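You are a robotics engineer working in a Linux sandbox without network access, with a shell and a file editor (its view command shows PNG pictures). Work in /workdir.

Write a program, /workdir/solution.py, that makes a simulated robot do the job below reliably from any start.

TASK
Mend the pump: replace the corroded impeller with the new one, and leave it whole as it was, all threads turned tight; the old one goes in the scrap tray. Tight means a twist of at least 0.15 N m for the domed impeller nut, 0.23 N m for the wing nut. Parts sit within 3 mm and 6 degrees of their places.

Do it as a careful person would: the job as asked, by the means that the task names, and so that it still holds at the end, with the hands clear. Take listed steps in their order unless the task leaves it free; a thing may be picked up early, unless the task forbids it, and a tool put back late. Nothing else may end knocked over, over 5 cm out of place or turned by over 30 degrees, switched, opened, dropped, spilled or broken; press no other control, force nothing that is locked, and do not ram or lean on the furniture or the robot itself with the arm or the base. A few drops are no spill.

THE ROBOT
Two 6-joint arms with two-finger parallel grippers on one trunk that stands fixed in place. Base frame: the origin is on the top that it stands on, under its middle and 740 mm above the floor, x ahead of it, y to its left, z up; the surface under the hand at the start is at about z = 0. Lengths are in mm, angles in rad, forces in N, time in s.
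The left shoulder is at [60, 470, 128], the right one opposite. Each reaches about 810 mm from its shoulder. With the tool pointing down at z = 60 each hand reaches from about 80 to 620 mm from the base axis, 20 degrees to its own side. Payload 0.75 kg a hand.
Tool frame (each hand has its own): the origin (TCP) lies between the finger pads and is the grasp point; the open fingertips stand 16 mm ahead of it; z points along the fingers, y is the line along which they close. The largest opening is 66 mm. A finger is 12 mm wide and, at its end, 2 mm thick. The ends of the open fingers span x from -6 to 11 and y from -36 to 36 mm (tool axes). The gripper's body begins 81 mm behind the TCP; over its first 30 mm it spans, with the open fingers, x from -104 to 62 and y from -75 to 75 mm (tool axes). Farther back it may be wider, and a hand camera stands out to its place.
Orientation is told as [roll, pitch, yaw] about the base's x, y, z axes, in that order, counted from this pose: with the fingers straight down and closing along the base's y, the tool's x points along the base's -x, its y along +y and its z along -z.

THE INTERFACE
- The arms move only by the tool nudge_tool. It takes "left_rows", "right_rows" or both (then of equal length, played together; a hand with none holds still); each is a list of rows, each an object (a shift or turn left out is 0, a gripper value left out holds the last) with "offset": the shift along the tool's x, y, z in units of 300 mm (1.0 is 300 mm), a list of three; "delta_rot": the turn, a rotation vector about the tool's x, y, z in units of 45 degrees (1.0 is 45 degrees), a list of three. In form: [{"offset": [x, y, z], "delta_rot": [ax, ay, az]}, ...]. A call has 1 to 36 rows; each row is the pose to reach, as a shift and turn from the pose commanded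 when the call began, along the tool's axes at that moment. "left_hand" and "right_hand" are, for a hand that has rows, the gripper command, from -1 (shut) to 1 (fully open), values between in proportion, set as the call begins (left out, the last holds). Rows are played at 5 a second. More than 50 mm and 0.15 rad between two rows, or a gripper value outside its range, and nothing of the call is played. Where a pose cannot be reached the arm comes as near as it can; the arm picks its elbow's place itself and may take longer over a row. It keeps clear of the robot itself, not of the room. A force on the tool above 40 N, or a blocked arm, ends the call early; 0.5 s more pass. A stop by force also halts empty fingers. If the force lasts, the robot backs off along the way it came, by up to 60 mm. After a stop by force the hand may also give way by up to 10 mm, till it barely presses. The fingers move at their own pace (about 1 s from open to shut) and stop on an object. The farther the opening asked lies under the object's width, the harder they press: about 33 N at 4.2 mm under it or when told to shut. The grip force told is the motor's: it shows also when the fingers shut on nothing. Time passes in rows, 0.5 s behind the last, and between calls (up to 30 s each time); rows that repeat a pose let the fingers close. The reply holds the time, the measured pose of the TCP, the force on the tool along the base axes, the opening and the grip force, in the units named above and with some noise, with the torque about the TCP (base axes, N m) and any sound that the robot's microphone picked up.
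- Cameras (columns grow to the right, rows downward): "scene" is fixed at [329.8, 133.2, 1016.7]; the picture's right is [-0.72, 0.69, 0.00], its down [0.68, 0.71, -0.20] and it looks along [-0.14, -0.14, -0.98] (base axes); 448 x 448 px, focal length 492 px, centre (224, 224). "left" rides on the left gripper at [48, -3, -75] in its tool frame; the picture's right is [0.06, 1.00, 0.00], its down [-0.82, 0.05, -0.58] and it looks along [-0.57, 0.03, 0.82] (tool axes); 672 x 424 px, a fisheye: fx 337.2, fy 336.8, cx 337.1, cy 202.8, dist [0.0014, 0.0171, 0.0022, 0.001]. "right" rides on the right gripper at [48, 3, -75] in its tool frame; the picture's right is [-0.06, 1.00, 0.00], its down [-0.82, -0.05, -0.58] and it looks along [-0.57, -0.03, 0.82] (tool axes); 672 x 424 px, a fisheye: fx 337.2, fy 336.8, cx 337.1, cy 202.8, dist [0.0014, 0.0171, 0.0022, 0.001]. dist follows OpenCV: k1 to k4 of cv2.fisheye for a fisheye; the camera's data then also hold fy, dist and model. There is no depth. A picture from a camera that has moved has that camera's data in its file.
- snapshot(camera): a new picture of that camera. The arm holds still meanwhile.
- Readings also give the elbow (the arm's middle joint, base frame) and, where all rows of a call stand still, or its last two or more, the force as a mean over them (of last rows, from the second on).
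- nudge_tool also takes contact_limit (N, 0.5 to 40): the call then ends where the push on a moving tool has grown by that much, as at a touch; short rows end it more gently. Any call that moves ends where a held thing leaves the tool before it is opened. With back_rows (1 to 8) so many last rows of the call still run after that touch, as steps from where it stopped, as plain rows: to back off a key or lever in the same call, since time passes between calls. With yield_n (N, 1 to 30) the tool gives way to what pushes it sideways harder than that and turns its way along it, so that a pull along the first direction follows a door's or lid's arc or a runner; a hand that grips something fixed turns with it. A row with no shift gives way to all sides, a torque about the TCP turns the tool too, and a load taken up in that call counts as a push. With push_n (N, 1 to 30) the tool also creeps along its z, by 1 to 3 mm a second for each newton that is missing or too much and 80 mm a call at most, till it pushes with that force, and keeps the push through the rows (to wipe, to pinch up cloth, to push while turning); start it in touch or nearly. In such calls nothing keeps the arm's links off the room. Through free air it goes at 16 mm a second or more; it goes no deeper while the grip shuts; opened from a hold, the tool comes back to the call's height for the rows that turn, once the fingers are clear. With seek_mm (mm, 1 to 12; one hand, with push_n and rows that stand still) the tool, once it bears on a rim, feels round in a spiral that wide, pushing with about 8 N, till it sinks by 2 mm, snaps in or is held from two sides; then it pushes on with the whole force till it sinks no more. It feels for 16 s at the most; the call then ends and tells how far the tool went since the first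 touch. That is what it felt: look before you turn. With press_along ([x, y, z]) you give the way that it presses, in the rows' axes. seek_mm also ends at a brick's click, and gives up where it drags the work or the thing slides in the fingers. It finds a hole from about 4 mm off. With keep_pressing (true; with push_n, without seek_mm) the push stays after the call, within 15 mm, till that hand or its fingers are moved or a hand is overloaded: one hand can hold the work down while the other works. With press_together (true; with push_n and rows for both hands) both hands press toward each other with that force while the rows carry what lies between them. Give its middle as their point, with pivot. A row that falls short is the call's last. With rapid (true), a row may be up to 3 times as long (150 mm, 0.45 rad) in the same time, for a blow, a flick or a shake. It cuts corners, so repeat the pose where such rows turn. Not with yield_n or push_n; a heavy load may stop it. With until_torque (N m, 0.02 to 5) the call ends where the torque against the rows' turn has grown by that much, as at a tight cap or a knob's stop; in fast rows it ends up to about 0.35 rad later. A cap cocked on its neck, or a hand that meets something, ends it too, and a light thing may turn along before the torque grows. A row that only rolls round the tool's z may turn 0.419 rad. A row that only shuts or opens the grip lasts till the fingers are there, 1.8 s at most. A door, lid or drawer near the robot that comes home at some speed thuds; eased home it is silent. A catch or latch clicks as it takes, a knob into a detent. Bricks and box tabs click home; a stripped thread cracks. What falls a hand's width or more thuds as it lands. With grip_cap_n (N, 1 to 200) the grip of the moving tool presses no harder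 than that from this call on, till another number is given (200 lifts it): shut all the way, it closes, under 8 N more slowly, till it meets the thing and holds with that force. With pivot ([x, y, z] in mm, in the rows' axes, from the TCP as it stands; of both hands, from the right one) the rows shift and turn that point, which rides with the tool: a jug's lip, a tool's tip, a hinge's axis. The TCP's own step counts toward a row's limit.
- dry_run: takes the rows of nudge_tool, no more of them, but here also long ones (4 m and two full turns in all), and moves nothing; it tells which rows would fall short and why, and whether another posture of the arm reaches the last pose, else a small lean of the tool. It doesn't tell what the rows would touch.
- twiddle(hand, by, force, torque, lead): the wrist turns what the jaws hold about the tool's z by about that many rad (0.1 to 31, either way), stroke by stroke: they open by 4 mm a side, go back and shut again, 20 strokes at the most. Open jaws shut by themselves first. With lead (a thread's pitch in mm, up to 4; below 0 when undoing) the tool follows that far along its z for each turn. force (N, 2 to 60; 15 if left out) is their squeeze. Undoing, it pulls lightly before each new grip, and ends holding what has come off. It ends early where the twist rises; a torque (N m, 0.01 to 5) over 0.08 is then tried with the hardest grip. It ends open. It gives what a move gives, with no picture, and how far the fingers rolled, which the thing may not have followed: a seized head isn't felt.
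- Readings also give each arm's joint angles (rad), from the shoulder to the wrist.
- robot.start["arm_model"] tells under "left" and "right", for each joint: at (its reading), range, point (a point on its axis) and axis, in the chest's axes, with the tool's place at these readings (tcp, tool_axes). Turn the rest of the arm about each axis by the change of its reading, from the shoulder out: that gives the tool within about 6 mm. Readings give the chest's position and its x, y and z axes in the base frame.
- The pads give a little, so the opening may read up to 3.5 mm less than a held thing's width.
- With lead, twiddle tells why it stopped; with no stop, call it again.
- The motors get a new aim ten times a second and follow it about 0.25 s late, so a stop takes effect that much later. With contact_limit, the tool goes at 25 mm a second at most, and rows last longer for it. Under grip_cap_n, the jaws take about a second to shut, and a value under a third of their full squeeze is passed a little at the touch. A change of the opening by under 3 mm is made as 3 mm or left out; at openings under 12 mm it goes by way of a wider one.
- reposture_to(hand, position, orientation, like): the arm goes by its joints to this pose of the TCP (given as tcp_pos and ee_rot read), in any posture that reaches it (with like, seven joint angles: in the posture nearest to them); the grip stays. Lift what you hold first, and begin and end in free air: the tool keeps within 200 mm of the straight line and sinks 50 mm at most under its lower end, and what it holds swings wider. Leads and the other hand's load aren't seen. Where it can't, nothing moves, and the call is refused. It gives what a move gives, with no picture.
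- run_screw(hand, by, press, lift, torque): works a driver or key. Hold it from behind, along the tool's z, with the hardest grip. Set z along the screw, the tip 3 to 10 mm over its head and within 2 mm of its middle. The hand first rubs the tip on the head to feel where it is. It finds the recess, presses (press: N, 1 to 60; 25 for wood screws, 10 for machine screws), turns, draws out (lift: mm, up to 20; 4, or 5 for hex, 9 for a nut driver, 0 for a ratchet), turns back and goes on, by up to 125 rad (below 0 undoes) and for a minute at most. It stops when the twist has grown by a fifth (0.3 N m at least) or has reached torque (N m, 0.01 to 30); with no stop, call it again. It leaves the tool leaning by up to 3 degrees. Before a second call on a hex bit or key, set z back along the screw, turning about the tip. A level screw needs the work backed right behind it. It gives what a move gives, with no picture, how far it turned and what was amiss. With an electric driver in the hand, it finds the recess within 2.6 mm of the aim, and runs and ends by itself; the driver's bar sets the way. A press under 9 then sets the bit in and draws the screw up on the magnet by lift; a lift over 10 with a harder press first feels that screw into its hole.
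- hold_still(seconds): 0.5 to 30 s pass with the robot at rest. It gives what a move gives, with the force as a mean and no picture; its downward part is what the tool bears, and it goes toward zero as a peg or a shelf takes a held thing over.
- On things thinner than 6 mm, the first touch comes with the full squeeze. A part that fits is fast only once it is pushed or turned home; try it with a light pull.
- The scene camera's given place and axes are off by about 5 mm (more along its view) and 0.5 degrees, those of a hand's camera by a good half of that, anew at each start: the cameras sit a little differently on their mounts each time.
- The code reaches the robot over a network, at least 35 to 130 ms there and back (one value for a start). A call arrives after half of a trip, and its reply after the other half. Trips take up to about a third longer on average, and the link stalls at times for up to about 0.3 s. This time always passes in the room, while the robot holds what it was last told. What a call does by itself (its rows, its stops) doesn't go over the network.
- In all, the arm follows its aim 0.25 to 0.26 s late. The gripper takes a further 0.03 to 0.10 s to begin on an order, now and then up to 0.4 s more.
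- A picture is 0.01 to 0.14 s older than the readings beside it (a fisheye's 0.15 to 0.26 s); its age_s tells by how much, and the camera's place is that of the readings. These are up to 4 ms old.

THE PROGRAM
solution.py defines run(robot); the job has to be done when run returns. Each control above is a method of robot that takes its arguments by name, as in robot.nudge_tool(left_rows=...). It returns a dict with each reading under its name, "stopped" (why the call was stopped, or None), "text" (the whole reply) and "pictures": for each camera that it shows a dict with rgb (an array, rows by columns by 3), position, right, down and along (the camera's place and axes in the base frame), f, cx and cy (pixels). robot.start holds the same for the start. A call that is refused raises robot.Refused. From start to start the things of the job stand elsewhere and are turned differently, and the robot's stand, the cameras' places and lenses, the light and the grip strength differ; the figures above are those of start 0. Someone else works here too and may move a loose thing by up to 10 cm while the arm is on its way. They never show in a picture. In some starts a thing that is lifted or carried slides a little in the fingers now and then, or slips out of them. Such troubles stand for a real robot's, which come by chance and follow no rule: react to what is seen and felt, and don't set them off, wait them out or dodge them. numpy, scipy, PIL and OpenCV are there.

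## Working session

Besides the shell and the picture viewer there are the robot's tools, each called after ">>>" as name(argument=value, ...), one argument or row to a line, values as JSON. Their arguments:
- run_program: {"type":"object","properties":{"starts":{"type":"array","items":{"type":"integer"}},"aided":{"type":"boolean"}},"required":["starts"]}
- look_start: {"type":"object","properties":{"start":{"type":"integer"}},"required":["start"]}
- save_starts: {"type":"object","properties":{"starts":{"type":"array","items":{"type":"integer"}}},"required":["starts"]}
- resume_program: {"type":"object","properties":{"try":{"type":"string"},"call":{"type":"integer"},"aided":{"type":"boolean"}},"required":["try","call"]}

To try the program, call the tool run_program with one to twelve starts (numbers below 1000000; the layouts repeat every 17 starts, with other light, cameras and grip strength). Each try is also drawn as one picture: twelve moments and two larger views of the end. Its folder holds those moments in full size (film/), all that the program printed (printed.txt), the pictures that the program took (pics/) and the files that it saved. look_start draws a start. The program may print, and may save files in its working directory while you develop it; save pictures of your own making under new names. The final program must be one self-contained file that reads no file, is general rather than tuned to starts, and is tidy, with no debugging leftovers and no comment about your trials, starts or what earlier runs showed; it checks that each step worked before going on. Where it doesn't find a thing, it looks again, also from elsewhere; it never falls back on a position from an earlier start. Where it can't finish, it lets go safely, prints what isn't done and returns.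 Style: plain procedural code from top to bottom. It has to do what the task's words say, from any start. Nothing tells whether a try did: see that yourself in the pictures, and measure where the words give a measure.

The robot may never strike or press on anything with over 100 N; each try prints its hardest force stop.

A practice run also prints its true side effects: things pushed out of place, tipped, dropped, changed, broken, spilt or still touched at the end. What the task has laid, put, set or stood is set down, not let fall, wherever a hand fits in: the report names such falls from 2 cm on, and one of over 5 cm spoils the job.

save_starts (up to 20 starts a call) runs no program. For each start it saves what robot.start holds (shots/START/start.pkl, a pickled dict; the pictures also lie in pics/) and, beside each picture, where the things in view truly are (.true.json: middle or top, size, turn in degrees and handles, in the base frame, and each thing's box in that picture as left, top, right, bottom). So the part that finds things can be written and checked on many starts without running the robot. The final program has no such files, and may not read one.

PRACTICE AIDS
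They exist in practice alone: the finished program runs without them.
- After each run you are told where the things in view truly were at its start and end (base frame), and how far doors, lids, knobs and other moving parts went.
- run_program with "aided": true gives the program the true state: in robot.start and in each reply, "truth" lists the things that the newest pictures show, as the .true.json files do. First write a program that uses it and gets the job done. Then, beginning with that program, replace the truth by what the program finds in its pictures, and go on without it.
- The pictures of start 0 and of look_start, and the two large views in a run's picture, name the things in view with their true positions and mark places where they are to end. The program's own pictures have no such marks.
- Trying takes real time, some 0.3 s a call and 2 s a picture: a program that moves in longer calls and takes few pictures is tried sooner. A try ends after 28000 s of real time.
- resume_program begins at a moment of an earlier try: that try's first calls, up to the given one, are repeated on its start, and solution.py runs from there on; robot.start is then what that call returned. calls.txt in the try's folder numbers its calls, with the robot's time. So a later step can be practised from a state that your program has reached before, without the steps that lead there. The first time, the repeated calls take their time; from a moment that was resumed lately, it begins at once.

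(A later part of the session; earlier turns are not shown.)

```bash
cd /workdir/dev; sed -n 1,470p main.py
```

```text
TRAY = shape([loop(corners(-75, 75, -65, 65), z, 18) for z in (0, 32)] + [loop(corners(-72, 72, -62, 62), z, 18) for z in (4, 32)],
             [prism(corners(*c), 0, 32) for c in ((-75, 75, -65, -62), (-75, 75, 62, 65), (-75, -72, -65, 65), (72, 75, -65, 65))]
             + [prism(corners(-75, 75, -65, 65), -3, 4)], middle=(0, 0, 16))
OPEN_PUMP = MOTOR.solids + FLANGE.solids + SHAFT.solids + moved_solids(frame([0, 0, 107]), IMPELLER.solids)
MARK = np.array([(x, y, 29.8) for x in (-1, 0, 1) for y in (-40, -37, -34)])
PITCH = 1.25
THREAD = 12 * PI
STUD_TOP = 138.0
PAD = 13.5


def bulk(*posts):
    """Points on the flanks and tops of upright posts (x, y, radius, height), to keep clear of."""
    rings = []
    for x, y, r, top in posts:
        rings += [((x, y), r, z) for z in np.linspace(0, top, int(top / 15) + 2)] + [((x, y), s, top) for s in np.arange(r, 0, -12)]
    return np.vstack([arc(c, r, z, int(r / 1.6) + 4)[:, :3] for c, r, z in rings])


def grid(x0, x1, y0, y1, step=10):
    x, y = np.mgrid[x0:x1:step, y0:y1:step]
    return np.dstack([x, y, 0 * x]).astype(float)


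MOTOR_BULK = np.vstack([bulk((0, 0, 46, 97), (0, -48, 21, 73), *[(*c, 7, 12) for c in BOLTS]), lozenge(96)[::3, :3], lozenge(85)[::3, :3],
                        grid(-66, 67, -61, 62, 11).reshape(-1, 3) + [0, 0, 6]]
                       + [line((x, 0, 96), (x, 0, STUD_TOP + 3), 8)[:, :3] for x in (-STUD - 4, 0, STUD + 4)])


def grasp(pinch, ahead=0.0, yaw=0.0, tilt=0.0, deep=0.0):
    """The tool's pose in the frame of a part that it pinches so high above its foot, so far ahead along the tool's x and so much deeper than its pads."""
    return frame([0, 0, pinch], rot([0, 0, yaw]) @ DOWN @ rot([0, tilt, 0])) @ frame([-ahead, 0, deep - PAD])


def holds(pinch, ahead, width, yaws, tilts, cost=0.0, deep=0.0):
    return [SimpleNamespace(T=grasp(pinch, ahead, yaw, tilt, deep), width=width, leeway=2.5, cost=cost + abs(tilt)) for yaw in yaws for tilt in tilts]


def list_things():
    """What is known of each thing: `rests` are the ways it can lie, `tips` the leans from which it rocks upright,
    `period` is the turn after which it looks alike and `faint` the least score of a good fit."""
    def thing(name, seat=None, mounted=True, rests=(frame(),), tips=(0.2,), faint=0.45, **kind):
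        return SimpleNamespace(name=name, seat=seat, mounted=mounted, rests=rests, tips=tips, faint=faint,
                               T=None, hand=None, held=None, lost=False, tried=[], left=0.0, turn=0.0, **kind)
    any_way, along, across, rolls = np.arange(24) * PI / 12, (0, PI), (-PI / 2, PI / 2), (0, -0.2, 0.2, -0.38, 0.38)
    slight, steep, all_round = (0, -0.2, 0.2, -0.36, 0.36), (-0.5, 0.5, -0.65, 0.65, -0.76, 0.76, -0.89), np.arange(-21, 21) * 0.15
    wing = dict(shape=WING_NUT, colour='brass', area=330, bulk=bulk((0, 0, 17, 22)), room=42, period=PI, threaded=True, pinch=5.5, width=15.7, opening=42,
                holds=holds(5.5, 0, 15.7, along, [0]) + holds(7, 3, 15.7, along, all_round, 3)
                + holds(16, 3, 33, np.add.outer(across, rolls).ravel(), all_round, 5, 2.6) + holds(15, 3, 33, across, all_round, 7, -1),
                rests=[frame(R=rot([a, 0, 0]) @ rot([0, 0, b])) for a, b in [(0, 0)] + [(PI / 2, b) for b in rolls] + [(2.1, 0), (PI, 0)]], tips=(0.15, 0.3, 0.45))
    impeller = dict(shape=IMPELLER, area=2200, bulk=bulk((0, 0, 28, 10), (0, 0, 11, 20)), room=48, period=PI / 3, threaded=False, pinch=17.0, opening=42,
                    holds=holds(17, 3, 22.3, any_way, slight + steep) + holds(5, 3, 55, any_way[::2], PI + np.array(slight + steep), 3),
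                    rests=[frame(), frame(R=DOWN)])
    S.wings = [thing('wing nut', (x, 0, 127), **wing) for x, _ in STUDS]
    S.casing = thing('casing', (0, 0, 96), shape=CASING, colour='blue', area=8000, room=82, period=PI, threaded=False,
                     bulk=bulk((0, 0, 44, 29), (0, 0, 18, 57), (0, 55, 12, 25), *[(*c, 12, 31) for c in STUDS]), pinch=37.5, opening=55,
                     holds=holds(37.5, 2.5, 35.3, across, slight[:3]) + holds(37.5, 2.5, 35.3, along, slight[:3], 0.5) + holds(44, 3, 35.3, any_way[::2], slight + steep, 3))
    S.dome = thing('domed nut', (0, 0, 127), shape=DOMED_NUT, colour='steel', area=380, bulk=bulk((0, 0, 10, 19)), room=42, period=0.1,
                   threaded=True, pinch=6.3, width=18.6, opening=35, faint=0.38, tips=(0.15, 0.3, 0.45),
                   holds=holds(6.3, 0, 18.6, any_way, [0]) + holds(7.5, 3, 18.6, any_way[::2], all_round, 3, 1.0),
                   rests=[frame(R=rot([a, 0, 0])) for a in (0, PI / 2, PI)])
    S.old = thing('corroded impeller', (0, 0, 107), colour='green', faint=0.33, **impeller)
    S.new = thing('new impeller', (0, 0, 107), False, colour='brass', faint=0.4, tips=(0.3, 0.7, 1.0, 1.15, 1.27), **impeller)
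    S.tray = thing('scrap tray', None, False, shape=TRAY, colour='red', area=17000, room=110, period=PI,
                   bulk=np.vstack([TRAY.edges[:, :3], bulk((0, 0, 50, 4))]))
    S.things = [*S.wings, S.casing, S.dome, S.old, S.new, S.tray]
    S.clutter, S.wood, S.scenes, S.main = np.zeros((0, 3)), {}, [], None


def load(hand):
    return next((part for part in S.things if part.hand == hand), None)


def seat(part, above=0.0):
    return pump_pose() @ frame(np.add(part.seat, [0, 0, above]))


def off_axis(p):
    return norm(p[:2] - pump_pose()[:2, 3])


def where(part):
    """A thing's pose: in a hand, on the pump (a nut has `left` radians to go to its seat) or where it was last seen."""
    if part.hand:
        return tool(part.hand) @ part.held
    return swung(seat(part, np.clip(part.left, 0, THREAD) * PITCH / (2 * PI)), part.turn) if part.mounted else part.T


def pump_shape():
    """The pump as it now stands."""
    pieces = [(MOTOR, frame())]
    if S.casing.mounted:
        pieces += [(CASING, frame(S.casing.seat))] + [(WING_HUB, inv(pump_pose()) @ where(nut)) for nut in S.wings if nut.mounted]
    else:
        pieces += [(FLANGE, frame())] + [(SHAFT, frame())] * (not S.old.mounted and not S.new.mounted)
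    return joined(*pieces)


# ---------------------------------------------------------------- seeing

def look_up(pic, image, P):
    """The image's values where the picture shows the points P, and which of them it shows."""
    C = apply(inv(pic.pose), P)
    uv = project(pic, C)
    shown = in_picture(pic, uv) & (C[:, 2] > 0) & ~hidden(C, np.zeros(3), pic.blocks)
    u, v = np.where(shown[:, None], uv, 0).round().astype(int).T
    return image[v, u], shown


def tints(pic):
    """Red over green, green over blue, and brightness, as logarithms."""
    if pic.tints is None:
        red, green, blue = cv2.split(np.log(cv2.GaussianBlur(pic.rgb.astype(np.float32), (0, 0), 1.2) + 6))
        pic.tints = np.dstack([red - green, green - blue, green])
    return pic.tints


def learn_wood(pics):
    """The bench's tint in each camera, from which all colours are counted."""
    for camera in {pic.hand for pic in pics}:
        samples = [look_up(pic, tints(pic), grid(40, 280, -380, 380).reshape(-1, 3)) for pic in pics if pic.hand == camera]
        S.wood[camera] = np.median(np.vstack([values[shown] for values, shown in samples]), 0)


def coloured(pic, colour):
    red, yellow, light = cv2.split(tints(pic) - S.wood[pic.hand])
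    masks = {'blue': red + yellow < -0.6, 'red': (red > 0.1) & (red - yellow > 0.3), 'brass': (yellow > 0.22) & (red < 0.35) | (pic.rgb[..., 0] > 250),
             'green': (red < -0.16) & (yellow > -0.2), 'grey': (red + yellow < -0.14) & (red + yellow > -0.6)}
    masks['steel'] = masks['grey'] & (light > -0.55)
    return (masks[colour] if colour in masks else ~np.any([*masks.values(), light < -1.4], 0)).astype(np.uint8)


def blobs(pic, mask, area, z):
    """Where the mask's patches of about this area lie, if they are at the height z."""
    v, u = np.mgrid[0:mask.shape[0]:4, 0:mask.shape[1]:4]
    ground = apply(inv(pic.pose), on_level(pic, np.c_[u.ravel(), v.ravel()] + 1.5, 0))
    mask = mask * cv2.resize(np.uint8(~hidden(ground, np.zeros(3), pic.blocks).reshape(u.shape)), mask.shape[::-1], interpolation=cv2.INTER_NEAREST)
    _, _, stats, middles = cv2.connectedComponentsWithStats(cv2.morphologyEx(mask, cv2.MORPH_CLOSE, np.ones((3, 3))))
    P = on_level(pic, middles, z)
    size = stats[:, 4] * (norm(P - pic.pose[:3, 3], axis=1) / pic.f[0]) ** 2 / area
    return P[(size > 0.3) & (size < 2.2) & (stats[:, 4] > 40) & (np.abs(P[:, 0] - 150) < 400) & (np.abs(P[:, 1]) < 560)]


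def fit_near(pic, thing, poses, reach, spread, tries=4):
    """The best fit of a shape near any of these poses, with its own pose in the base frame."""
    fit = search(pic, [inv(pic.pose) @ T for T in poses], thing, reach, spread, tries)
    fit.pose = pic.pose @ fit.T
    return fit


def middle(thing):
    return apply(where(thing), thing.shape.middle)


def settled(T, thing):
    """The pose T, tipped about the thing's middle into the way that it lies on a flat top, unless it leans on something."""
    if thing is S.dome and abs(T[2, 2]) < 0.98:
        T = T @ upright([0, 0, 0], np.arctan2(-T[2, 0], T[2, 1]))
    ups = [a * rest[2, :3] for rest in thing.rests for a in ([1, 1, 1], [-1, -1, 1])]
    tip = np.cross(max(ups, key=lambda up: up @ T[2, :3]), T[2, :3])
    return T @ twist(np.r_[0, 0, 0, tip], thing.shape.middle) if norm(tip) < 0.12 or in_the_open(thing, T) else T


def in_the_open(thing, T):
    """Whether a thing at T has nothing near it to lean on."""
    return not S.main or cKDTree(obstacles(thing)[:, :2]).query(apply(T, thing.bulk)[:, :2])[0].min() > 8


def lying_at(thing, p, step):
    """All ways in which a thing can lie with its middle at the point p."""
    poses = [swung(rest, a) for rest in thing.rests for a in np.arange(0, thing.period if abs(rest[2, 2]) > 0.9 else 2 * PI, step)]
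    return [frame(p - apply(T, thing.shape.middle)) @ T for T in poses]


def see_pump(pic, hints=()):
    """Fit the pump in a hand's picture and learn from it how that arm and the pump stand to each other."""
    own, blocks = 14 * HANDS.index(pic.hand), pic.blocks
    S.P[own:own + 8, own:own + 8] += 6e-4 ** 2 * np.eye(8)
    thing, slack = pump_shape(), np.array([0.5, 0.5, 0.4, 0.003, 0.003, 0.003])
    expect = lambda x: inv(camera_pose(pic, x)) @ pump_pose(x)
    T, H = foresee(expect, thing.middle)
    spread = H @ S.P @ H.T + np.diag(np.square(2 * slack))
    doubt = np.sqrt(np.diag(spread))
    reach = int(np.clip(3 * doubt[:3].max() * pic.f[0] / norm(apply(T, thing.middle)), 12, 70))
    draws = S.dice.multivariate_normal(np.zeros(6), spread, int(np.clip(2000 * doubt[3:].max() - 20, 0, 90)))
    fit = search(pic, [T, *hints] + [T @ twist(x, thing.middle) for x in draws], thing, reach, spread, 2 + len(draws) // 10)
    miss = untwist(inv(T) @ fit.T, thing.middle)
    if fit.score < 0.45 + 0.001 * len(draws) or fit.count < 60 or miss @ np.linalg.solve(spread, miss) > 40:
        return False
    learn(expect, fit, thing.middle, slack)
    place_camera(pic)
    pic.blocks = blocks
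    return True


def marked_side(pics, T):
    """The casing's pose T or its half turn, whichever has the yellow mark in the right place."""
    yellow = []
    poses = T, T @ upright([0, 0, 0], PI)
    for pose in poses:
        samples = [look_up(pic, tints(pic)[..., 1], apply(pose, MARK)) for pic in pics]
        yellow.append(max([values[shown].mean() for values, shown in samples if shown.any()], default=-0.1))
    return poses[np.argmax(yellow)]


def keyed_side(pic, T):
    """Of the six poses in which the impeller's vanes look alike, the one that puts the keyway where the picture has it."""
    poses = [T @ upright([0, 0, 0], k * PI / 3) for k in range(6 if lean(T) < 0.7 else 1)]
    scores = [refine(pic, inv(pic.pose) @ pose, KEYWAY, [0.2] * 3 + [0.005] * 3, (1, 1)).score for pose in poses]
    return poses[np.argmax(scores)] if max(scores) > scores[0] + 0.1 else T


def fit_pump_at(pic, p):
    """The best fit of the pump near the point p, with the camera's own place and tilt still in doubt."""
    thing, spread = pump_shape(), [15, 15, 15, 0.1, 0.1, 0.1]
    fit = fit_near(pic, thing, [upright([*p[:2], 0], a) for a in np.arange(0, PI, 0.2)], 30, spread)
    for size in (1, 0.6, 0.4):
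        draws = S.dice.normal(0, size, (40, 6)) * [0, 0, 18, 0.07, 0.07, 0.05]
        poses = [fit.pose @ upright([0, 0, 0], k * PI) @ twist(x, thing.middle) for k, x in enumerate(draws)]
        fit = max(fit, fit_near(pic, thing, poses, 16, spread, 5), key=lambda f: f.merit)
    return fit


def find_pump(pics):
    """Find the pump in the hands' pictures; whether both hands have seen it."""
    fits = sorted(((fit_pump_at(pic, p), pic) for pic in pics for p in blobs(pic, coloured(pic, 'blue'), 10000, 105)), key=lambda f: -f[0].merit)
    if not fits or fits[0][0].score < 0.48:
        return False
    S.x[28:31] = *apply(fits[0][0].pose, [0, 0, 110])[:2], heading(fits[0][0].pose)
    seen = [pic for fit, pic in fits if see_pump(pic, [fit.T @ upright([0, 0, 0], PI * round((heading(fit.pose) - S.x[30]) / PI))])]
    for pic in pics:
        place_camera(pic)
    S.x[30] = heading(marked_side(seen, seat(S.casing)))
    return {pic.hand for pic in seen} == set(HANDS)


def shows(pic, colour, P):
    """The share of the points P that have this colour, of those that the picture shows; and those that have not."""
    has, shown = look_up(pic, coloured(pic, colour), P)
    return (has[shown].sum() + 1) / (shown.sum() + 1), P[shown & (has == 0)]


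def contrast(pic, thing, T):
    """How much more of the thing's colour the picture has inside its outline at T than in a ring round it."""
    centre = apply(T, thing.shape.middle)
    spokes = apply(T, thing.shape.edges[::3, :3]) - centre
    ring = arc(O, 1.25 * norm(spokes, axis=1).max(), 0, 30)[:, :3] @ np.linalg.svd([centre - pic.pose[:3, 3]])[2][::-1]
    return shows(pic, thing.colour, centre + 0.7 * spokes)[0] - shows(pic, thing.colour, centre + ring)[0]


def without_others(pic, thing):
    """The picture with the known parts blocked out that might be taken for this thing."""
    view = SimpleNamespace(**vars(pic))
    for other in (*S.wings, S.dome, S.old, S.new):
        alike = other.colour == thing.colour or not other.mounted
        if alike and other is not thing and not other.lost and not other.hand and where(other) is not None:
            fit = fit_near(pic, other.shape, [where(other)], 15, [4, 4, 3, 0.02, 0.02, 0.1], 1)
            T, margin = (fit.T, 1.0) if fit.score > other.faint and fit.count > 90 else (inv(pic.pose) @ where(other), 4.0)
            view.blocks = view.blocks + [solid(apply(T, other.shape.edges[::3, :3]), margin)]
    return view


def impossible(thing, T):
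    """Whether a thing at T would be sunk in the bench or in the pump, whose own steel and seal look much like the parts."""
    p = np.r_[apply(inv(pump_pose()) @ T, thing.shape.middle), 1]
    x, y, z = apply(inv(T) @ pump_pose(), line((0, 0, 100), (0, 0, 135), 20)[:, :3]).T
    pierced = thing.shape is IMPELLER and ((abs(z - 1.5) < 1) & (abs(np.hypot(x, y) - 15) < 9)).any()
    return underside(thing, T) < -9 or pierced or thing is S.dome and any((planes @ p).max() < 6 for planes in OPEN_PUMP)


def fit_coloured(pic, thing, poses, reach, spread, tries):
    """The best fit of a thing near these poses, scored by its colour too."""
    fit = fit_near(pic, thing.shape, poses, reach, spread, tries)
    bonus = min(0.3 * (contrast(pic, thing, fit.pose) - 0.6), 0.08) - impossible(thing, fit.pose)
    fit.score, fit.merit = fit.score + bonus, fit.merit + bonus * fit.count
    return fit


def fit_loose(pic, thing, poses, reach, shift, any_lean):
    """Fit a loose thing near these poses, leaving out what the pump hides; with `any_lean`, however it may lean on its neighbours."""
    view = SimpleNamespace(**vars(pic))
    if off_axis(poses[0][:3, 3]) > 12:
        view.blocks = pic.blocks + moved_solids(inv(pic.pose) @ pump_pose(), pump_shape().solids)
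    fits = [fit_coloured(view, thing, list(same_rest), reach, [shift, shift, 3, 0.025, 0.025, 0.1], 5)
            for _, same_rest in groupby(poses, lambda T: T[2, :3].round(2).tolist())]
    flat = fit = max(fits, key=lambda f: f.merit)
    for size in (0.25, 0.5, 0.25, 0.12) if any_lean and not in_the_open(thing, fit.pose) else ():
        draws = S.dice.normal(0, 1, (max(80, len(poses)), 6)) * [2, 2, 4, size, size, size]
        poses = [poses[k % len(poses)] @ twist(x, thing.shape.middle) for k, x in enumerate(draws)]
        fit = max(fit, fit_coloured(view, thing, poses, reach, [5, 5, 5, 0.2, 0.2, 0.2], 10), key=lambda f: f.merit)
        poses = [fit.pose]
    return fit if fit.merit > 1.2 * flat.merit + 2 else flat


def ruled_out(thing, p):
    """Whether the thing has twice been sought at the point p in vain."""
    return sum(norm(p[:2] - q[:2]) < 20 for q in thing.tried) > 1


def find(thing, pics, near=None, within=np.inf):
    """Find a thing on the bench or on top of the pump by its colour and outline, so far at most from the point `near`."""
    barred = cKDTree(np.vstack([S.clutter[S.clutter[:, 2] > 90], S.robot_bulk[S.robot_bulk[:, 2] < 40]])[:, :2])
    best, most = None, -np.inf
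    for pic in pics:
        pic = without_others(pic, thing)
        for top in (0,) if thing.T is None else (0, 100, 112, 126):
            for p in blobs(pic, coloured(pic, thing.colour), thing.area, top + thing.shape.middle[2]):
                away = 0 if near is None else norm(p[:2] - near[:2])
                possible = off_axis(p) < 70 if top else off_axis(p) > thing.room and barred.query(p[:2])[0] > 9
                if possible and away < within and not ruled_out(thing, p):
                    fit = fit_loose(pic, thing, lying_at(thing, p, 0.22), int(0.3 * thing.room), 8, False)
                    if fit.score > thing.faint - 0.08 and fit.count > 40 and fit.merit - 0.05 * away > most:
                        best, most = fit, fit.merit - 0.05 * away
    if best:
        thing.T = settled(best.pose, thing)
    return best is not None


def see_loose(pic, thing, wide=False):
    """Fit a thing near where it is thought to lie; with `wide`, whichever way it lies."""
    pic = without_others(pic, thing)
    fit = fit_loose(pic, thing, [thing.T], 24, 4, False)
    if wide:
        other = fit_loose(pic, thing, lying_at(thing, middle(thing), 0.18), 52, 4, True)
        fit = other if other.merit > fit.merit + 5 or fit.score < thing.faint else fit
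    if fit.score < thing.faint or fit.count < 50:
        return False
    thing.T = settled(keyed_side(pic, fit.pose) if thing is S.new else fit.pose, thing)
    if wide and thing is S.casing:
        thing.T = marked_side([pic], thing.T)
    return True


def look(hand):
    """A picture from a hand, which also shows anew how its load sits in the fingers."""
    pic, part = snapshot(hand), load(hand)
    if part:
        slides = [twist(np.array([0, 0, dz, 0, a, 0]), np.array([3, 0, PAD])) for dz in (0, 4, 10) for a in (-0.3, -0.12, 0, 0.12, 0.3)]
        fits = [fit_near(pic, part.shape, [pic.tool @ part.held], 12, [2, 2, 2, 0.02, 0.02, 0.06], 2),
                fit_near(pic, part.shape, [pic.tool @ slide @ part.held for slide in slides], 30, [4, 4, 4, 0.1, 0.1, 0.1], 5)]
        for fit in sorted(fits, key=lambda f: -f.merit - 8 * (f is fits[0])):
            held = inv(pic.tool) @ fit.pose
            if fit.score > part.faint and abs(held[1, 2]) < 0.1 and abs(apply(held, [0, 0, part.pinch])[1]) < 2.5:
                part.held = inv(pic.tool) @ keyed_side(pic, fit.pose) if part is S.new else held
                break
        pic.blocks += moved_solids(inv(pic.mount) @ part.held, part.shape.solids)
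    return pic


# ---------------------------------------------------------------- room to move

def shoulder(hand):
    return apply(S.chest, S.arms[hand].points[1])


def bearing(hand, p):
    d = p[:2] - shoulder(hand)[:2]
    return np.arctan2(d[1], d[0])


def wrist(hand, T):
    return apply(T @ inv(S.arms[hand].tool), S.arms[hand].points[4])


def posture(hand, T):
    """How much of the arm's length a pose of the tool takes, and how far it bends the wrist."""
    arm = S.arms[hand]
    upper, fore = norm(arm.points[2] - arm.points[1]), norm(arm.points[4] - arm.points[2])
    d = wrist(hand, T) - shoulder(hand)
    slope = np.arcsin(d[2] / norm(d)) - np.arccos(np.clip((fore ** 2 + d @ d - upper ** 2) / (2 * fore * norm(d)), -1, 1))
    return norm(d) / (upper + fore), np.arccos(np.r_[d[:2] / norm(d[:2]) * np.cos(slope), np.sin(slope)] @ T[:3, 2])


def robot_bulk():
    """The trunk's foot and leaning mast, and the feet of the arms."""
    mast = [arc((-15 - 0.322 * (z - 137), 0), 22, z, 12)[:, :3] for z in range(137, 480, 15)]
    feet = [(*shoulder(hand)[:2], r, top) for hand in HANDS for r, top in ((105, 30), (60, 170))]
    return np.vstack([bulk((0, 0, 45, 110), (-5, 0, 30, 140), *feet), *mast])


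def map_bench(pics):
    """Note what else stands on the bench: where no picture shows it bare. The wider a thing's foot, the taller it is taken to be."""
    cells = grid(-300, 560, -520, 521)
    taken = np.ones(cells.shape[:2], bool)
    for pic in pics:
        bare, shown = look_up(pic, cv2.erode(coloured(pic, 'bare'), np.ones((5, 5))), cells.reshape(-1, 3))
        taken &= ~(shown & (bare > 0)).reshape(taken.shape)
    S.clutter = np.zeros((0, 3))
    taken &= cKDTree(obstacles()[:, :2]).query(cells[..., :2])[0] > 22
    taken = cv2.morphologyEx(cv2.morphologyEx(np.uint8(taken), cv2.MORPH_OPEN, np.ones((3, 3))), cv2.MORPH_CLOSE, np.ones((7, 7)))
    cells[..., 2] = np.minimum(15 + 19 * cv2.distanceTransform(taken, cv2.DIST_L2, 3), 270)
    S.clutter = cells[taken > 0]


def obstacles(*leave_out, pump=True):
    placed = [apply(where(thing), thing.bulk) for thing in S.things
              if thing not in leave_out and not thing.hand and not thing.lost and (pump or not thing.mounted)]
    return np.vstack([S.robot_bulk, S.clutter, *placed] + ([apply(pump_pose(), MOTOR_BULK)] if pump else []))


def hand_boxes(opening, between):
    """The hand as boxes (x, y either way and z, each from and to); the fingers leave a gap of `between`."""
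    side, inner = opening / 2, max(between / 2, 0)
    return np.array([[-4.5, 10.3, inner, side + 6, 8, 16.3], [-8.5, 12.5, inner, side + 10.5, -3, 8], [-17, 18, inner, side + 20, -28, -3],
                     [-24, 21, 0, side + 31, -78, -28], [-30, 32, 0, 76, -100, -78],
                     [-118, -30, 0, 28, -140, -88], [32, 64, 0, 10, -100, -70], [-35, 35, 0, 35, -230, -100]])


def distances(T, opening, points, between=0.0):
    """How far the nearer points are from the hand at the pose T."""
    x0, x1, y0, y1, z0, z1 = hand_boxes(opening, between).T[..., None]
    x, y, z = apply(inv(T), points[norm(points[:, :2] - T[:2, 3], axis=1) < 220]).T
    return np.sqrt((x - np.clip(x, x0, x1)) ** 2 + (abs(y) - np.clip(abs(y), y0, y1)) ** 2 + (z - np.clip(z, z0, z1)) ** 2).min(0)


def clearance(T, opening, points, between=0.0):
    """The room round the hand at the pose T, with the bench counted in, which the fingertips may all but touch."""
    x0, x1, _, y1, _, z1 = np.vstack([hand_boxes(opening, 0)[3:], [-1.3, 8.5, 0, opening / 2, 0, 16.3]]).T
    lowest = T[2, 3] + np.minimum(x0 * T[2, 0], x1 * T[2, 0]) - y1 * abs(T[2, 1]) + z1 * T[2, 2]
    return min(distances(T, opening, points, between).min(initial=30), lowest[:-1].min(), 30 * (lowest[-1] > 0.5))


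def tall_clutter():
    """The cells of clutter that may belong to something tall."""
    tall = S.clutter[S.clutter[:, 2] > 90, :2]
    return S.clutter[cKDTree(tall).query(S.clutter[:, :2])[0] < 60] if len(tall) else S.clutter[:0]


def level(part=None):
    """The height at which the TCP passes over the pump with this part."""
    return (168 if S.casing.mounted else 160) + PAD + (part.pinch if part else 5)


def upward_wrist(T):
    """Whether the fingers point down, more or less, and close about level."""
    return T[2, 2] < -0.37 and abs(T[2, 1]) < 0.4


def unease(hand, T, opening, points, walls):
    """How badly a pose suits a hand that comes down and in along its fingers; infinite where it cannot be taken."""
    x, y, _ = wrist(hand, T)
    past_the_mast = x < 45 and y * shoulder(hand)[1] < 0
    if past_the_mast or not upward_wrist(T):
        return np.inf
    out = backed(T, 50)
    high = at_height(out, max(level(), out[2, 3])) if T[2, 2] < -0.9 else raised(out, 35)
    reach, bend = np.array([posture(hand, pose) for pose in (T, high)]).T
    wound = abs(wrap(heading(T) - bearing(hand, T[:3, 3])))
    if reach.max() > 0.975 or wound > 2.75 or bend.max() > 2.12 or bend.min() < 0.3:
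        return np.inf
    room = min(clearance(pose, opening, points, opening - 26) for pose in (T, backed(T, 12), backed(T, 25), out, raised(out, 45)))
    crowding = np.count_nonzero(distances(T, opening, walls * [1, 1, 0] + [0, 0, T[2, 3] + 95]) < 15)
    strain = 20 * max(reach.max() - 0.88, 0) + 3 * max(0.7 - bend.min(), 0) + 0.1 * wound + 4 * (1 + T[2, 2]) + 5 * abs(T[2, 1])
    return np.inf if room < 2 else 0.003 * (30 - room) ** 2 + 12 / room + 0.05 * crowding + strain


def home(hand):
    return downward(shoulder(hand) * [1, 0.85, 0] + [250, 0, 320])


def within_reach(hand, T):
    start = home(hand)
    q = solve_arm(hand, start, S.arms[hand].at)
    return q is not None and route(hand, T, 60, start, q) is not None


def clear_way(hand, path, points):
    """Whether the hand and its load keep clear of the points along a path."""
    part, tree = load(hand), cKDTree(points)
    poses = [true_pose(hand, q, S.x)[0] for q in path]
```

```bash
cd /workdir/dev; sed -n 471,900p main.py
```

```text
    return all(clearance(T, 66, points) > 5 and (not part or tree.query(apply(T @ part.held, part.bulk))[0].min() > 10) for T in poses)


def round_pump(part, inner, outer):
    """Stops for a load between a pose over the pump and one beside it, going round on the side away from the trunk.
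    A part that could roll crosses the pump's edge along the bench, the casing between the studs."""
    pump = pump_pose() @ upright([0, 0, 0], PI * (inv(pump_pose())[1, 3] > 0))
    p, q = ((inv(pump) @ T @ part.held)[:2, 3] for T in (inner, outer))
    first, last = np.copysign(0.7 if part is S.casing else 1.5, p[0] + 0.1 * q[0]), np.arctan2(*q)
    angles = np.linspace(first, last, int(np.ceil(abs(last - first) / 0.8 - 0.06)), endpoint=False)
    return [frame(pump[:3, :2] @ ((85 + 0.7 * part.room) * np.array([np.sin(a), np.cos(a)]) - p)) @ inner for a in angles]


def ways(hand, start, goal):
    """Ways up, across and down to the goal, each as the stops before it; the lower and safer ones come first."""
    part = load(hand)
    top = level(part)
    lifted = lambda T, z: at_height(T, max(T[2, 3], z))
    inner, outer = sorted((start, goal), key=lambda T: off_axis(T[:3, 3]))
    if part and off_axis(inner[:3, 3]) < 75 < off_axis(outer[:3, 3]):
        for z in (max(top - 90, outer[2, 3]), top):
            stops = [lifted(inner, top)] + [at_height(T, z if k else top) for k, T in enumerate(round_pump(part, inner, outer))] + [lifted(outer, z)]
            yield stops if inner is start else stops[::-1]
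    low = [(z, 0) for z in (top - 105, top - 70) if max(start[2, 3], goal[2, 3]) < z + 25]
    for z, outward in low + [(top, 0), (top, 40), (top + 35, 0), (top + 35, 80), (top + 35, 150), (top + 70, 0)]:
        up, over = lifted(start, z), lifted(goal, z)
        yield [up] + [frame((up[:3, 3] + over[:3, 3]) / 2 + [outward, 0, 0], up[:3, :3])] * bool(outward) + [over]


def way_to(hand, goal):
    """A path to the goal that keeps clear of everything; None if there is none."""
    start = tool(hand)
    miss = gap(start, goal)
    if (norm(miss[:2]) < 20 or norm(miss[:3]) < 45) and norm(miss[3:]) < 0.2:
        path = route(hand, goal, 15)
        return path and path + path[-1:] * (len(path) > 1)
    points = obstacles() if S.main else S.robot_bulk
    for stops in ways(hand, start, goal):
        path, at = [S.arms[hand].q], start
        for stop in stops + [goal]:
            leg = route(hand, stop, 35, at, path[-1])
            if leg is None or stop is not stops[0] and stop is not goal and not clear_way(hand, leg[:-1], points):
                break
            path, at = path + (leg + leg[-1:]) * bool(norm(gap(at, stop)) > 1e-6), stop
        else:
            return path[1:]
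    return None


def travel(hand, goal, opening=None):
    """Go to the goal by a clear way; the other hand makes way first."""
    other = HANDS[1 - HANDS.index(hand)]
    if S.main and norm(tool(other)[:3, 3] - home(other)[:3, 3]) > 40 and norm(goal[:3, 3] - home(hand)[:3, 3]) > 1:
        travel(other, home(other))
    path = way_to(hand, goal)
    if not path:
        raise Mishap(f'the {hand} hand finds no clear way to {goal[:3, 3].round()}')
    play(hand, path + path[-1:], opening=None if load(hand) else opening)


def free_spot(part, hands):
    """A piece of bare bench near the pump and away from the edges, in reach of these hands, with room for the part and the gripper.
    The best places are kept for the casing and the domed nut while these have still to come off."""
    points = obstacles(part)
    for first in (S.casing, S.dome) if S.old.mounted else ():
        if first is part:
            break
        if first.mounted:
            points = np.vstack([points, bulk((*free_spot(first, [S.main])[:2], first.room - 20, 30))])
    ground = ConvexHull(np.vstack([S.robot_bulk[S.robot_bulk[:, 2] < 1], apply(pump_pose(), MOTOR_BULK), apply(S.tray.T, S.tray.bulk)])[:, :2])
    cells = grid(-100, 450, -450, 451).reshape(-1, 3)
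    overhang = (cells[:, :2] @ ground.equations[:, :2].T + ground.equations[:, 2]).max(1) + 0.6 * part.room
    spare = cKDTree(points[:, :2]).query(cells[:, :2])[0] - part.room
    head_room = cKDTree(np.vstack([points[points[:, 2] > 80], tall_clutter()])[:, :2]).query(cells[:, :2])[0]
    reach = np.array([norm(cells[:, :2] - shoulder(hand)[:2], axis=1) for hand in hands])
    cost = (norm(cells - pump_pose()[:3, 3], axis=1) / 100 + np.maximum(20 - spare, 0) / 20 + np.maximum(130 - head_room, 0) / 15
            + np.maximum(reach.max(0) - 450, 0) / 30 + np.maximum(220 - reach.min(0), 0) / 30
            + np.maximum(overhang, 0) / 60 + np.maximum(60 - cells[:, 0], 0) / 30)
    cost[(spare < 0) | (head_room < 88) | (reach.max(0) > 600) | (overhang > 100)] = np.inf
    if not np.isfinite(cost).any():
        raise Failed(f'there is no room to set the {part.name} down')
    return cells[cost.argmin()]


# ---------------------------------------------------------------- looking for things

def look_round(hand, p, z, back=0.0):
    """Pictures four ways round from above the point p, as far as the hand can get there."""
    yaws = bearing(hand, np.array(p)) + np.array([-0.75, -0.25, 0.25, 0.75]) * PI
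    if wrap(heading(tool(hand)) - bearing(hand, tool(hand)[:3, 3])) > 0:
        yaws = yaws[::-1]
    for yaw in yaws:
        T = downward([*p[:2], z], yaw) @ frame([back, 0, 0])
        if way_to(hand, T):
            travel(hand, T, 66)
            yield look(hand)


def overview():
    """A picture of the whole bench, with the hands out of the way."""
    for hand in HANDS:
        travel(hand, home(hand))
    pic = snapshot('scene')
    pic.pose = S.scenes[0].pose if S.scenes else pic.pose
    return pic


def newcomers(part):
    """Where the scene camera shows something of the part's size, off its seat, that was there neither at first nor before this step."""
    pic = overview()
    changes = [pic.tones - earlier.tones for earlier in S.scenes]
    new = np.uint8(np.min([norm(change - np.median(change, (0, 1)), axis=2) for change in changes], 0) > 25)
    own = apply(inv(pic.pose) @ seat(part), part.shape.middle)
    cv2.circle(new, project(pic, own)[0].astype(int).tolist(), int((part.room - 25) * pic.f[0] / own[2]), 0, -1)
    low, high = (blobs(pic, new, 1.3 * part.area, top + part.shape.middle[2]) for top in (0, 110))
    low = low[~hidden(low, pic.pose[:3, 3], moved_solids(pump_pose(), OPEN_PUMP))]
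    return [*low, *[p for p in high if off_axis(p) < 70]]


def views(p):
    """Pictures of the bench round the point p from ever more places."""
    hands = sorted(HANDS, key=lambda hand: norm(shoulder(hand)[:2] - p[:2]))
    yield from look_round(hands[0], p, 225, 30)
    for hand in hands:
        yield from look_round(hand, shoulder(hand) * [1, 0.5, 0] + [90, 0, 0], 320)
    yield overview()


def inspect(part):
    """Look at a part from close by, to see exactly how it lies."""
    points, walls, p = obstacles(part), tall_clutter(), middle(part)
    screen = moved_solids(pump_pose(), pump_shape().solids) if off_axis(p) > 12 else []
    options = []
    for away, tilt in ((58, 0), (58, 0.5), (58, -0.5), (110, 0), (110, 0.5), (110, -0.5), (170, 0)):
        for hand in HANDS:
            for yaw in np.arange(12) * PI / 6:
                T = backed(downward(p, yaw) @ frame(R=rot([0, tilt, 0])), away)
                cost = unease(hand, T, part.opening, points, walls) + posture(hand, T)[0] + away / 25 + S.dice.random()
                cost += abs(tilt) + 0.3 * abs(wrap(yaw - heading(tool(hand))))
                if np.isfinite(cost):
                    options.append((cost + 20 * hidden(apply(part.T, part.bulk), (T @ S.arms[hand].mount)[:3, 3], screen).mean(), hand, T))
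    for _, hand, T in sorted(options, key=lambda option: option[0])[:12]:
        if within_reach(hand, T) and way_to(hand, T):
            travel(hand, T, part.opening)
            return see_loose(look(hand), part, wide=True)
    return False


def back_on_pump(pic, part):
    """Whether a part that was let go has come to rest on its stud or shaft."""
    heights = (0, 7.7) if part.threaded else (0,)
    turns = np.arange(0, part.period, 0.15) if part.threaded else (0,)
    fit = fit_near(pic, part.shape, [swung(seat(part, z), a) for z in heights for a in turns], 8, [1, 1, 3, 0.02, 0.02, 0.1])
    off = apply(inv(seat(part)) @ fit.pose, [0, 0, 0])
    if fit.score < part.faint + 0.03 or norm(off[:2]) > 2.5 or off[2] > heights[-1] + 6:
        return False
    part.mounted, part.left = True, max(off[2], 0) * 2 * PI / PITCH * part.threaded
    part.turn = (heading(fit.pose) - heading(seat(part))) * part.threaded
    return True


def seen_seated(part, hand):
    """Look whether a part that the hand has let go sits on its seat, and again from higher up if in doubt."""
    if back_on_pump(look(hand), part):
        return True
    move(hand, raised(tool(hand), 20), 10)
    pic = look(hand)
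    see_pump(pic)
    return back_on_pump(pic, part)


def track_down(thing, p):
    """Look for a thing from the point p on: where the scene has changed, else by its looks."""
    near_seat = thing.seat is not None and norm(seat(thing)[:2, 3] - p[:2]) < 15
    for place in sorted(newcomers(thing) if thing.seat else [], key=lambda place: norm(place - p))[:4]:
        if not ruled_out(thing, place):
            thing.T = frame(place - thing.shape.middle)
            thing.tried.append(place)
            if inspect(thing):
                return True
    for count, pic in enumerate(views(p)):
        if pic.hand and near_seat and see_pump(pic) and back_on_pump(pic, thing):
            return True
        if find(thing, [pic], p, 200 if count < 4 else np.inf):
            thing.tried.append(middle(thing))
            if thing is S.tray or inspect(thing):
                return True
    thing.tried = []
    return False


def hunt(thing):
    """Find a thing that is not where it was thought to be."""
    thing.lost = True
    p = pump_pose()[:3, 3] if thing.T is None else middle(thing)
    if not track_down(thing, p) and not track_down(thing, p):
        raise Failed(f'the {thing.name} is nowhere to be seen')
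    thing.lost = False


def survey():
    """Calibrate the cameras, find the pump, the tray and the new impeller, and map the bench."""
    S.robot_bulk = robot_bulk()
    pics = [overview()]
    for place in ([90, 0, 0], [190, 0, 0]):
        for hand in HANDS:
            for pic in look_round(hand, shoulder(hand) * [1, 0.5, 0] + place, 320):
                S.calibrated[hand] = S.calibrated[hand] or calibrate_mount(pic)
                place_camera(pic)
                pics.append(pic)
            travel(hand, home(hand))
        learn_wood(pics)
        if all(S.calibrated.values()) and find_pump(pics[1:]):
            break
    else:
        raise Failed('the pump was not found')
    S.main = min(HANDS, key=lambda hand: norm(shoulder(hand) - pump_pose()[:3, 3]))
    fit = fit_near(pics[0], pump_shape(), [pump_pose()], 26, [12, 12, 8, 0.005, 0.005, 0.01])
    if fit.score > 0.5:
        pics[0].pose = pump_pose() @ inv(fit.T)
    S.scenes = pics[:1]
    for thing in (S.tray, S.new):
        thing.lost = not find(thing, pics)
    map_bench(pics)
    if S.tray.lost:
        hunt(S.tray)
    if S.new.lost or not inspect(S.new):
        hunt(S.new)


# ---------------------------------------------------------------- picking and placing

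def over_seat(part, T):
    return norm(T[:2, 3] - seat(part)[:2, 3]) < 5


def underside(part, T):
    return apply(T, part.bulk if part is S.casing else part.shape.edges[:, :3])[:, 2].min()


def surroundings(part, T):
    """What the hand has to keep clear of when the part is at T."""
    points = obstacles(part, pump=not over_seat(part, T))
    return points[points[:, 2] > underside(part, T) + 2]


def askew(part, held):
    """Whether a part sits in the fingers so that it cannot be fitted: too steeply, or a nut off the wrist's axis."""
    if part.threaded:
        return held[2, 2] > -np.cos(0.08) or abs(held[0, 3]) > 2.9 or held[2, 3] > PAD + part.pinch + 7
    return held[2, 2] > -np.cos(0.45)


def spread_for(part, width):
    return min(66, max(part.opening, width + 14))


def targets(part, held, spot):
    """Poses for a part that sits so in the fingers, each with its cost. With no spot, they are on its seat.
    On a spot, upright is best, then a lean from which it rocks upright, then any other way that it can lie."""
    yaws = np.arange(12) * PI / 6
    if spot is None:
        return [] if askew(part, held) else [(0, swung(seat(part), yaw)) for yaw in (yaws if part.threaded else [0])]
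    out = []
    for rest in part.rests:
        for tip in {0.0} | {side * tip for tip in (part.tips if rest is part.rests[0] else part.tips[:2]) for side in (-1, 1)}:
            T = rest @ frame(R=rot(tip * held[1, :3]))
            T[:3, 3] -= [*apply(T, part.shape.middle)[:2], underside(part, T)]
            if upward_wrist(T @ inv(held)):
                out += [(25 * (1 - rest[2, 2]) + 8 * abs(tip), upright(spot, yaw) @ T) for yaw in yaws]
    return sorted(out, key=lambda target: target[0])


def best_target(part, hand, held, width, spot, turned_from, limit=np.inf):
    """Of the part's targets, the one that suits the hand best, with its cost; None if none costs less than the limit."""
    points, walls, best = surroundings(part, seat(part) if spot is None else frame(spot)), tall_clutter(), None
    for cost, T in targets(part, held, spot):
        pose = T @ inv(held)
        if cost < limit:
            cost += unease(hand, pose, spread_for(part, width), points, walls) + 0.1 * abs(wrap(heading(pose) - turned_from))
            if cost < limit and within_reach(hand, pose) and within_reach(hand, backed(pose, 55)):
                limit, best = cost, T
    return best, limit


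def rough_holds(part, T):
    """Holds that take a nut by its middle however it lies, only to get it into the open."""
    out = []
    for yaw in np.arange(24) * PI / 12:
        P = apply(upright([0, 0, 0], -yaw) @ T, part.shape.edges[:, :3])
        centre = upright([0, 0, 0], yaw) @ frame([P[:, 0].mean(), (P[:, 1].min() + P[:, 1].max()) / 2, P[:, 2].min()])
        out += [SimpleNamespace(T=inv(T) @ centre @ grasp(7.5, 3, 0, tilt), width=np.ptp(P[:, 1]), leeway=30, cost=10 + S.dice.random())
                for tilt in np.arange(-5, 7) * 0.15]
    return out


def plan(part, hand, spot, rough=False):
    """The hold that best suits the part both where it is and at its target, with its cost; None if there is none."""
    source, walls = where(part), tall_clutter()
    if abs(underside(part, source)) < 4:
        source = raised(source, -underside(part, source))
    points = surroundings(part, source)
    ways = [(unease(hand, source @ hold.T, spread_for(part, hold.width), points, walls) + hold.cost, hold)
            for hold in (rough_holds(part, source) if rough else part.holds) if spot is not None or not askew(part, inv(hold.T))]
    best, least = None, np.inf
    for cost, hold in sorted(ways, key=lambda way: way[0]):
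        pose = source @ hold.T
        if cost < least:
            target, more = best_target(part, hand, inv(hold.T), hold.width, spot, heading(pose), least - cost)
            if target is not None and within_reach(hand, pose) and within_reach(hand, backed(pose, 55)):
                best, least = hold, cost + more
    return best, least


def target_now(part, spot):
    """The best target for the part as it is now held."""
    return best_target(part, part.hand, part.held, S.now[part.hand + '_width'], spot, heading(tool(part.hand)))[0]


def shut_on(hand, width, under=2.5, over=2.5):
    found = S.arms[hand].grip = relax(hand, 5, opening=0)[hand + '_width']
    if not max(width - under, 6) < found < width + over:
        raise Mishap(f'the fingers closed to {found} mm instead of {width}')


def lose(part, why):
    part.T, part.hand, part.mounted, part.lost = where(part), None, False, True
    raise Mishap(f'the {part.name} {why}')


def check_load(hand):
    """Tell from the opening whether the hand still holds its load as it took it. A wing nut may be left hanging by its wings."""
    part, arm, width = load(hand), S.arms[hand], S.now[hand + '_width']
    if part and width < max(arm.grip - 4, 2):
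        if part.shape is not WING_NUT or not 2 < width < 6:
            lose(part, 'has slipped out of the fingers')
        part.held, arm.grip = raised(part.held, 8), width
        raise Mishap(f'the {part.name} hangs by its wings')


def take_over(part, hand, T):
    """Note that the hand now carries the part, which stands at T."""
    part.hand, part.held, part.mounted, part.lost, part.tried = hand, inv(tool(hand)) @ T, False, False, []
    check_load(hand)
    weigh_anew(hand, part)
    look(hand)


def weigh_anew(hand, part):
    """A load changes how far the arm droops and sags."""
    change = 0.008 if part is S.casing else 0.003
    S.arms[hand].doubt[1:5, 0, 0] += change ** 2
    own = 14 * HANDS.index(hand) + 6
    S.P[own:own + 2, own:own + 2] += (change / 4) ** 2 * np.eye(2)


def take(part, hand, hold):
    """Pick a part up or pull it off the pump."""
    for away in (34 if part.mounted else 50, 16):
        T = where(part)
        travel(hand, backed(T @ hold.T, away), spread_for(part, hold.width))
        pic = look(hand)
        if part.mounted:
            see_pump(pic)
        elif not see_loose(pic, part, wide=part.threaded and away > 16):
            part.lost = True
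            raise Mishap(f'the {part.name} is not where it was')
        turned = gap(T, where(part))[3:]
        if norm(turned) > 0.5 or part.threaded and norm(turned[:2]) > 0.12:
            raise Mishap(f'the {part.name} lies otherwise than it seemed')
    T = where(part)
    move(hand, T @ hold.T, 6)
    trim(hand, T @ hold.T, 1.0)
    part.lost = not part.mounted
    shut_on(hand, hold.width, hold.leeway)
    take_over(part, hand, T)
    start = tool(hand)
    if over_seat(part, T):
        move(hand, raised(start, 50 if part is S.casing else 36), 4, free=False)
    else:
        move(hand, raised(backed(start, 40), 5), 12)
    if tool(hand)[2, 3] < start[2, 3] + (38 if part is S.casing else 20):
        raise Mishap('it does not come away')


def urge(hand, start, step):
    """Send the hand up or down by a step, and farther while it neither moves nor feels a force; whether it has moved."""
    z = tool(hand)[2, 3]
    for share in (1, 1.6, 2.2):
        force = move(hand, at_height(start, z + share * step), 2.5, free=False)[hand + '_wrist_force'][2]
        if (tool(hand)[2, 3] - z) / step > 0.33:
            return True
        if force * np.sign(step) < -6.5:
            break
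    return False


def press(hand, step):
    """Lower the hand in short steps, so that it never presses hard, until it goes no farther."""
    start = tool(hand)
    for _ in range(14):
        if not urge(hand, start, -step):
            return


def release(part):
    """Let go of a part that stands on something, and draw back."""
    hand = part.hand
    relax(hand, 2)
    part.T, part.hand = settled(where(part), part), None
    relax(hand, 4, opening=spread_for(part, S.now[hand + '_width']))
    weigh_anew(hand, part)
    move(hand, backed(tool(hand), 32), 10)


def hover(part, T, above):
    held = part.held
    travel(part.hand, raised(T, above) @ inv(held))
    pic = look(part.hand)
    if norm(gap(held, part.held)[3:]) > 0.3:
        raise Mishap(f'the {part.name} has slid in the fingers')
    return pic


def set_down(part, T):
    """Stand the held part at T, by touch, and see that it stands there."""
    hand = part.hand
    hover(part, T, 14)
    move(hand, raised(T, 4) @ inv(part.held), 6)
    press(hand, 4.5)
```

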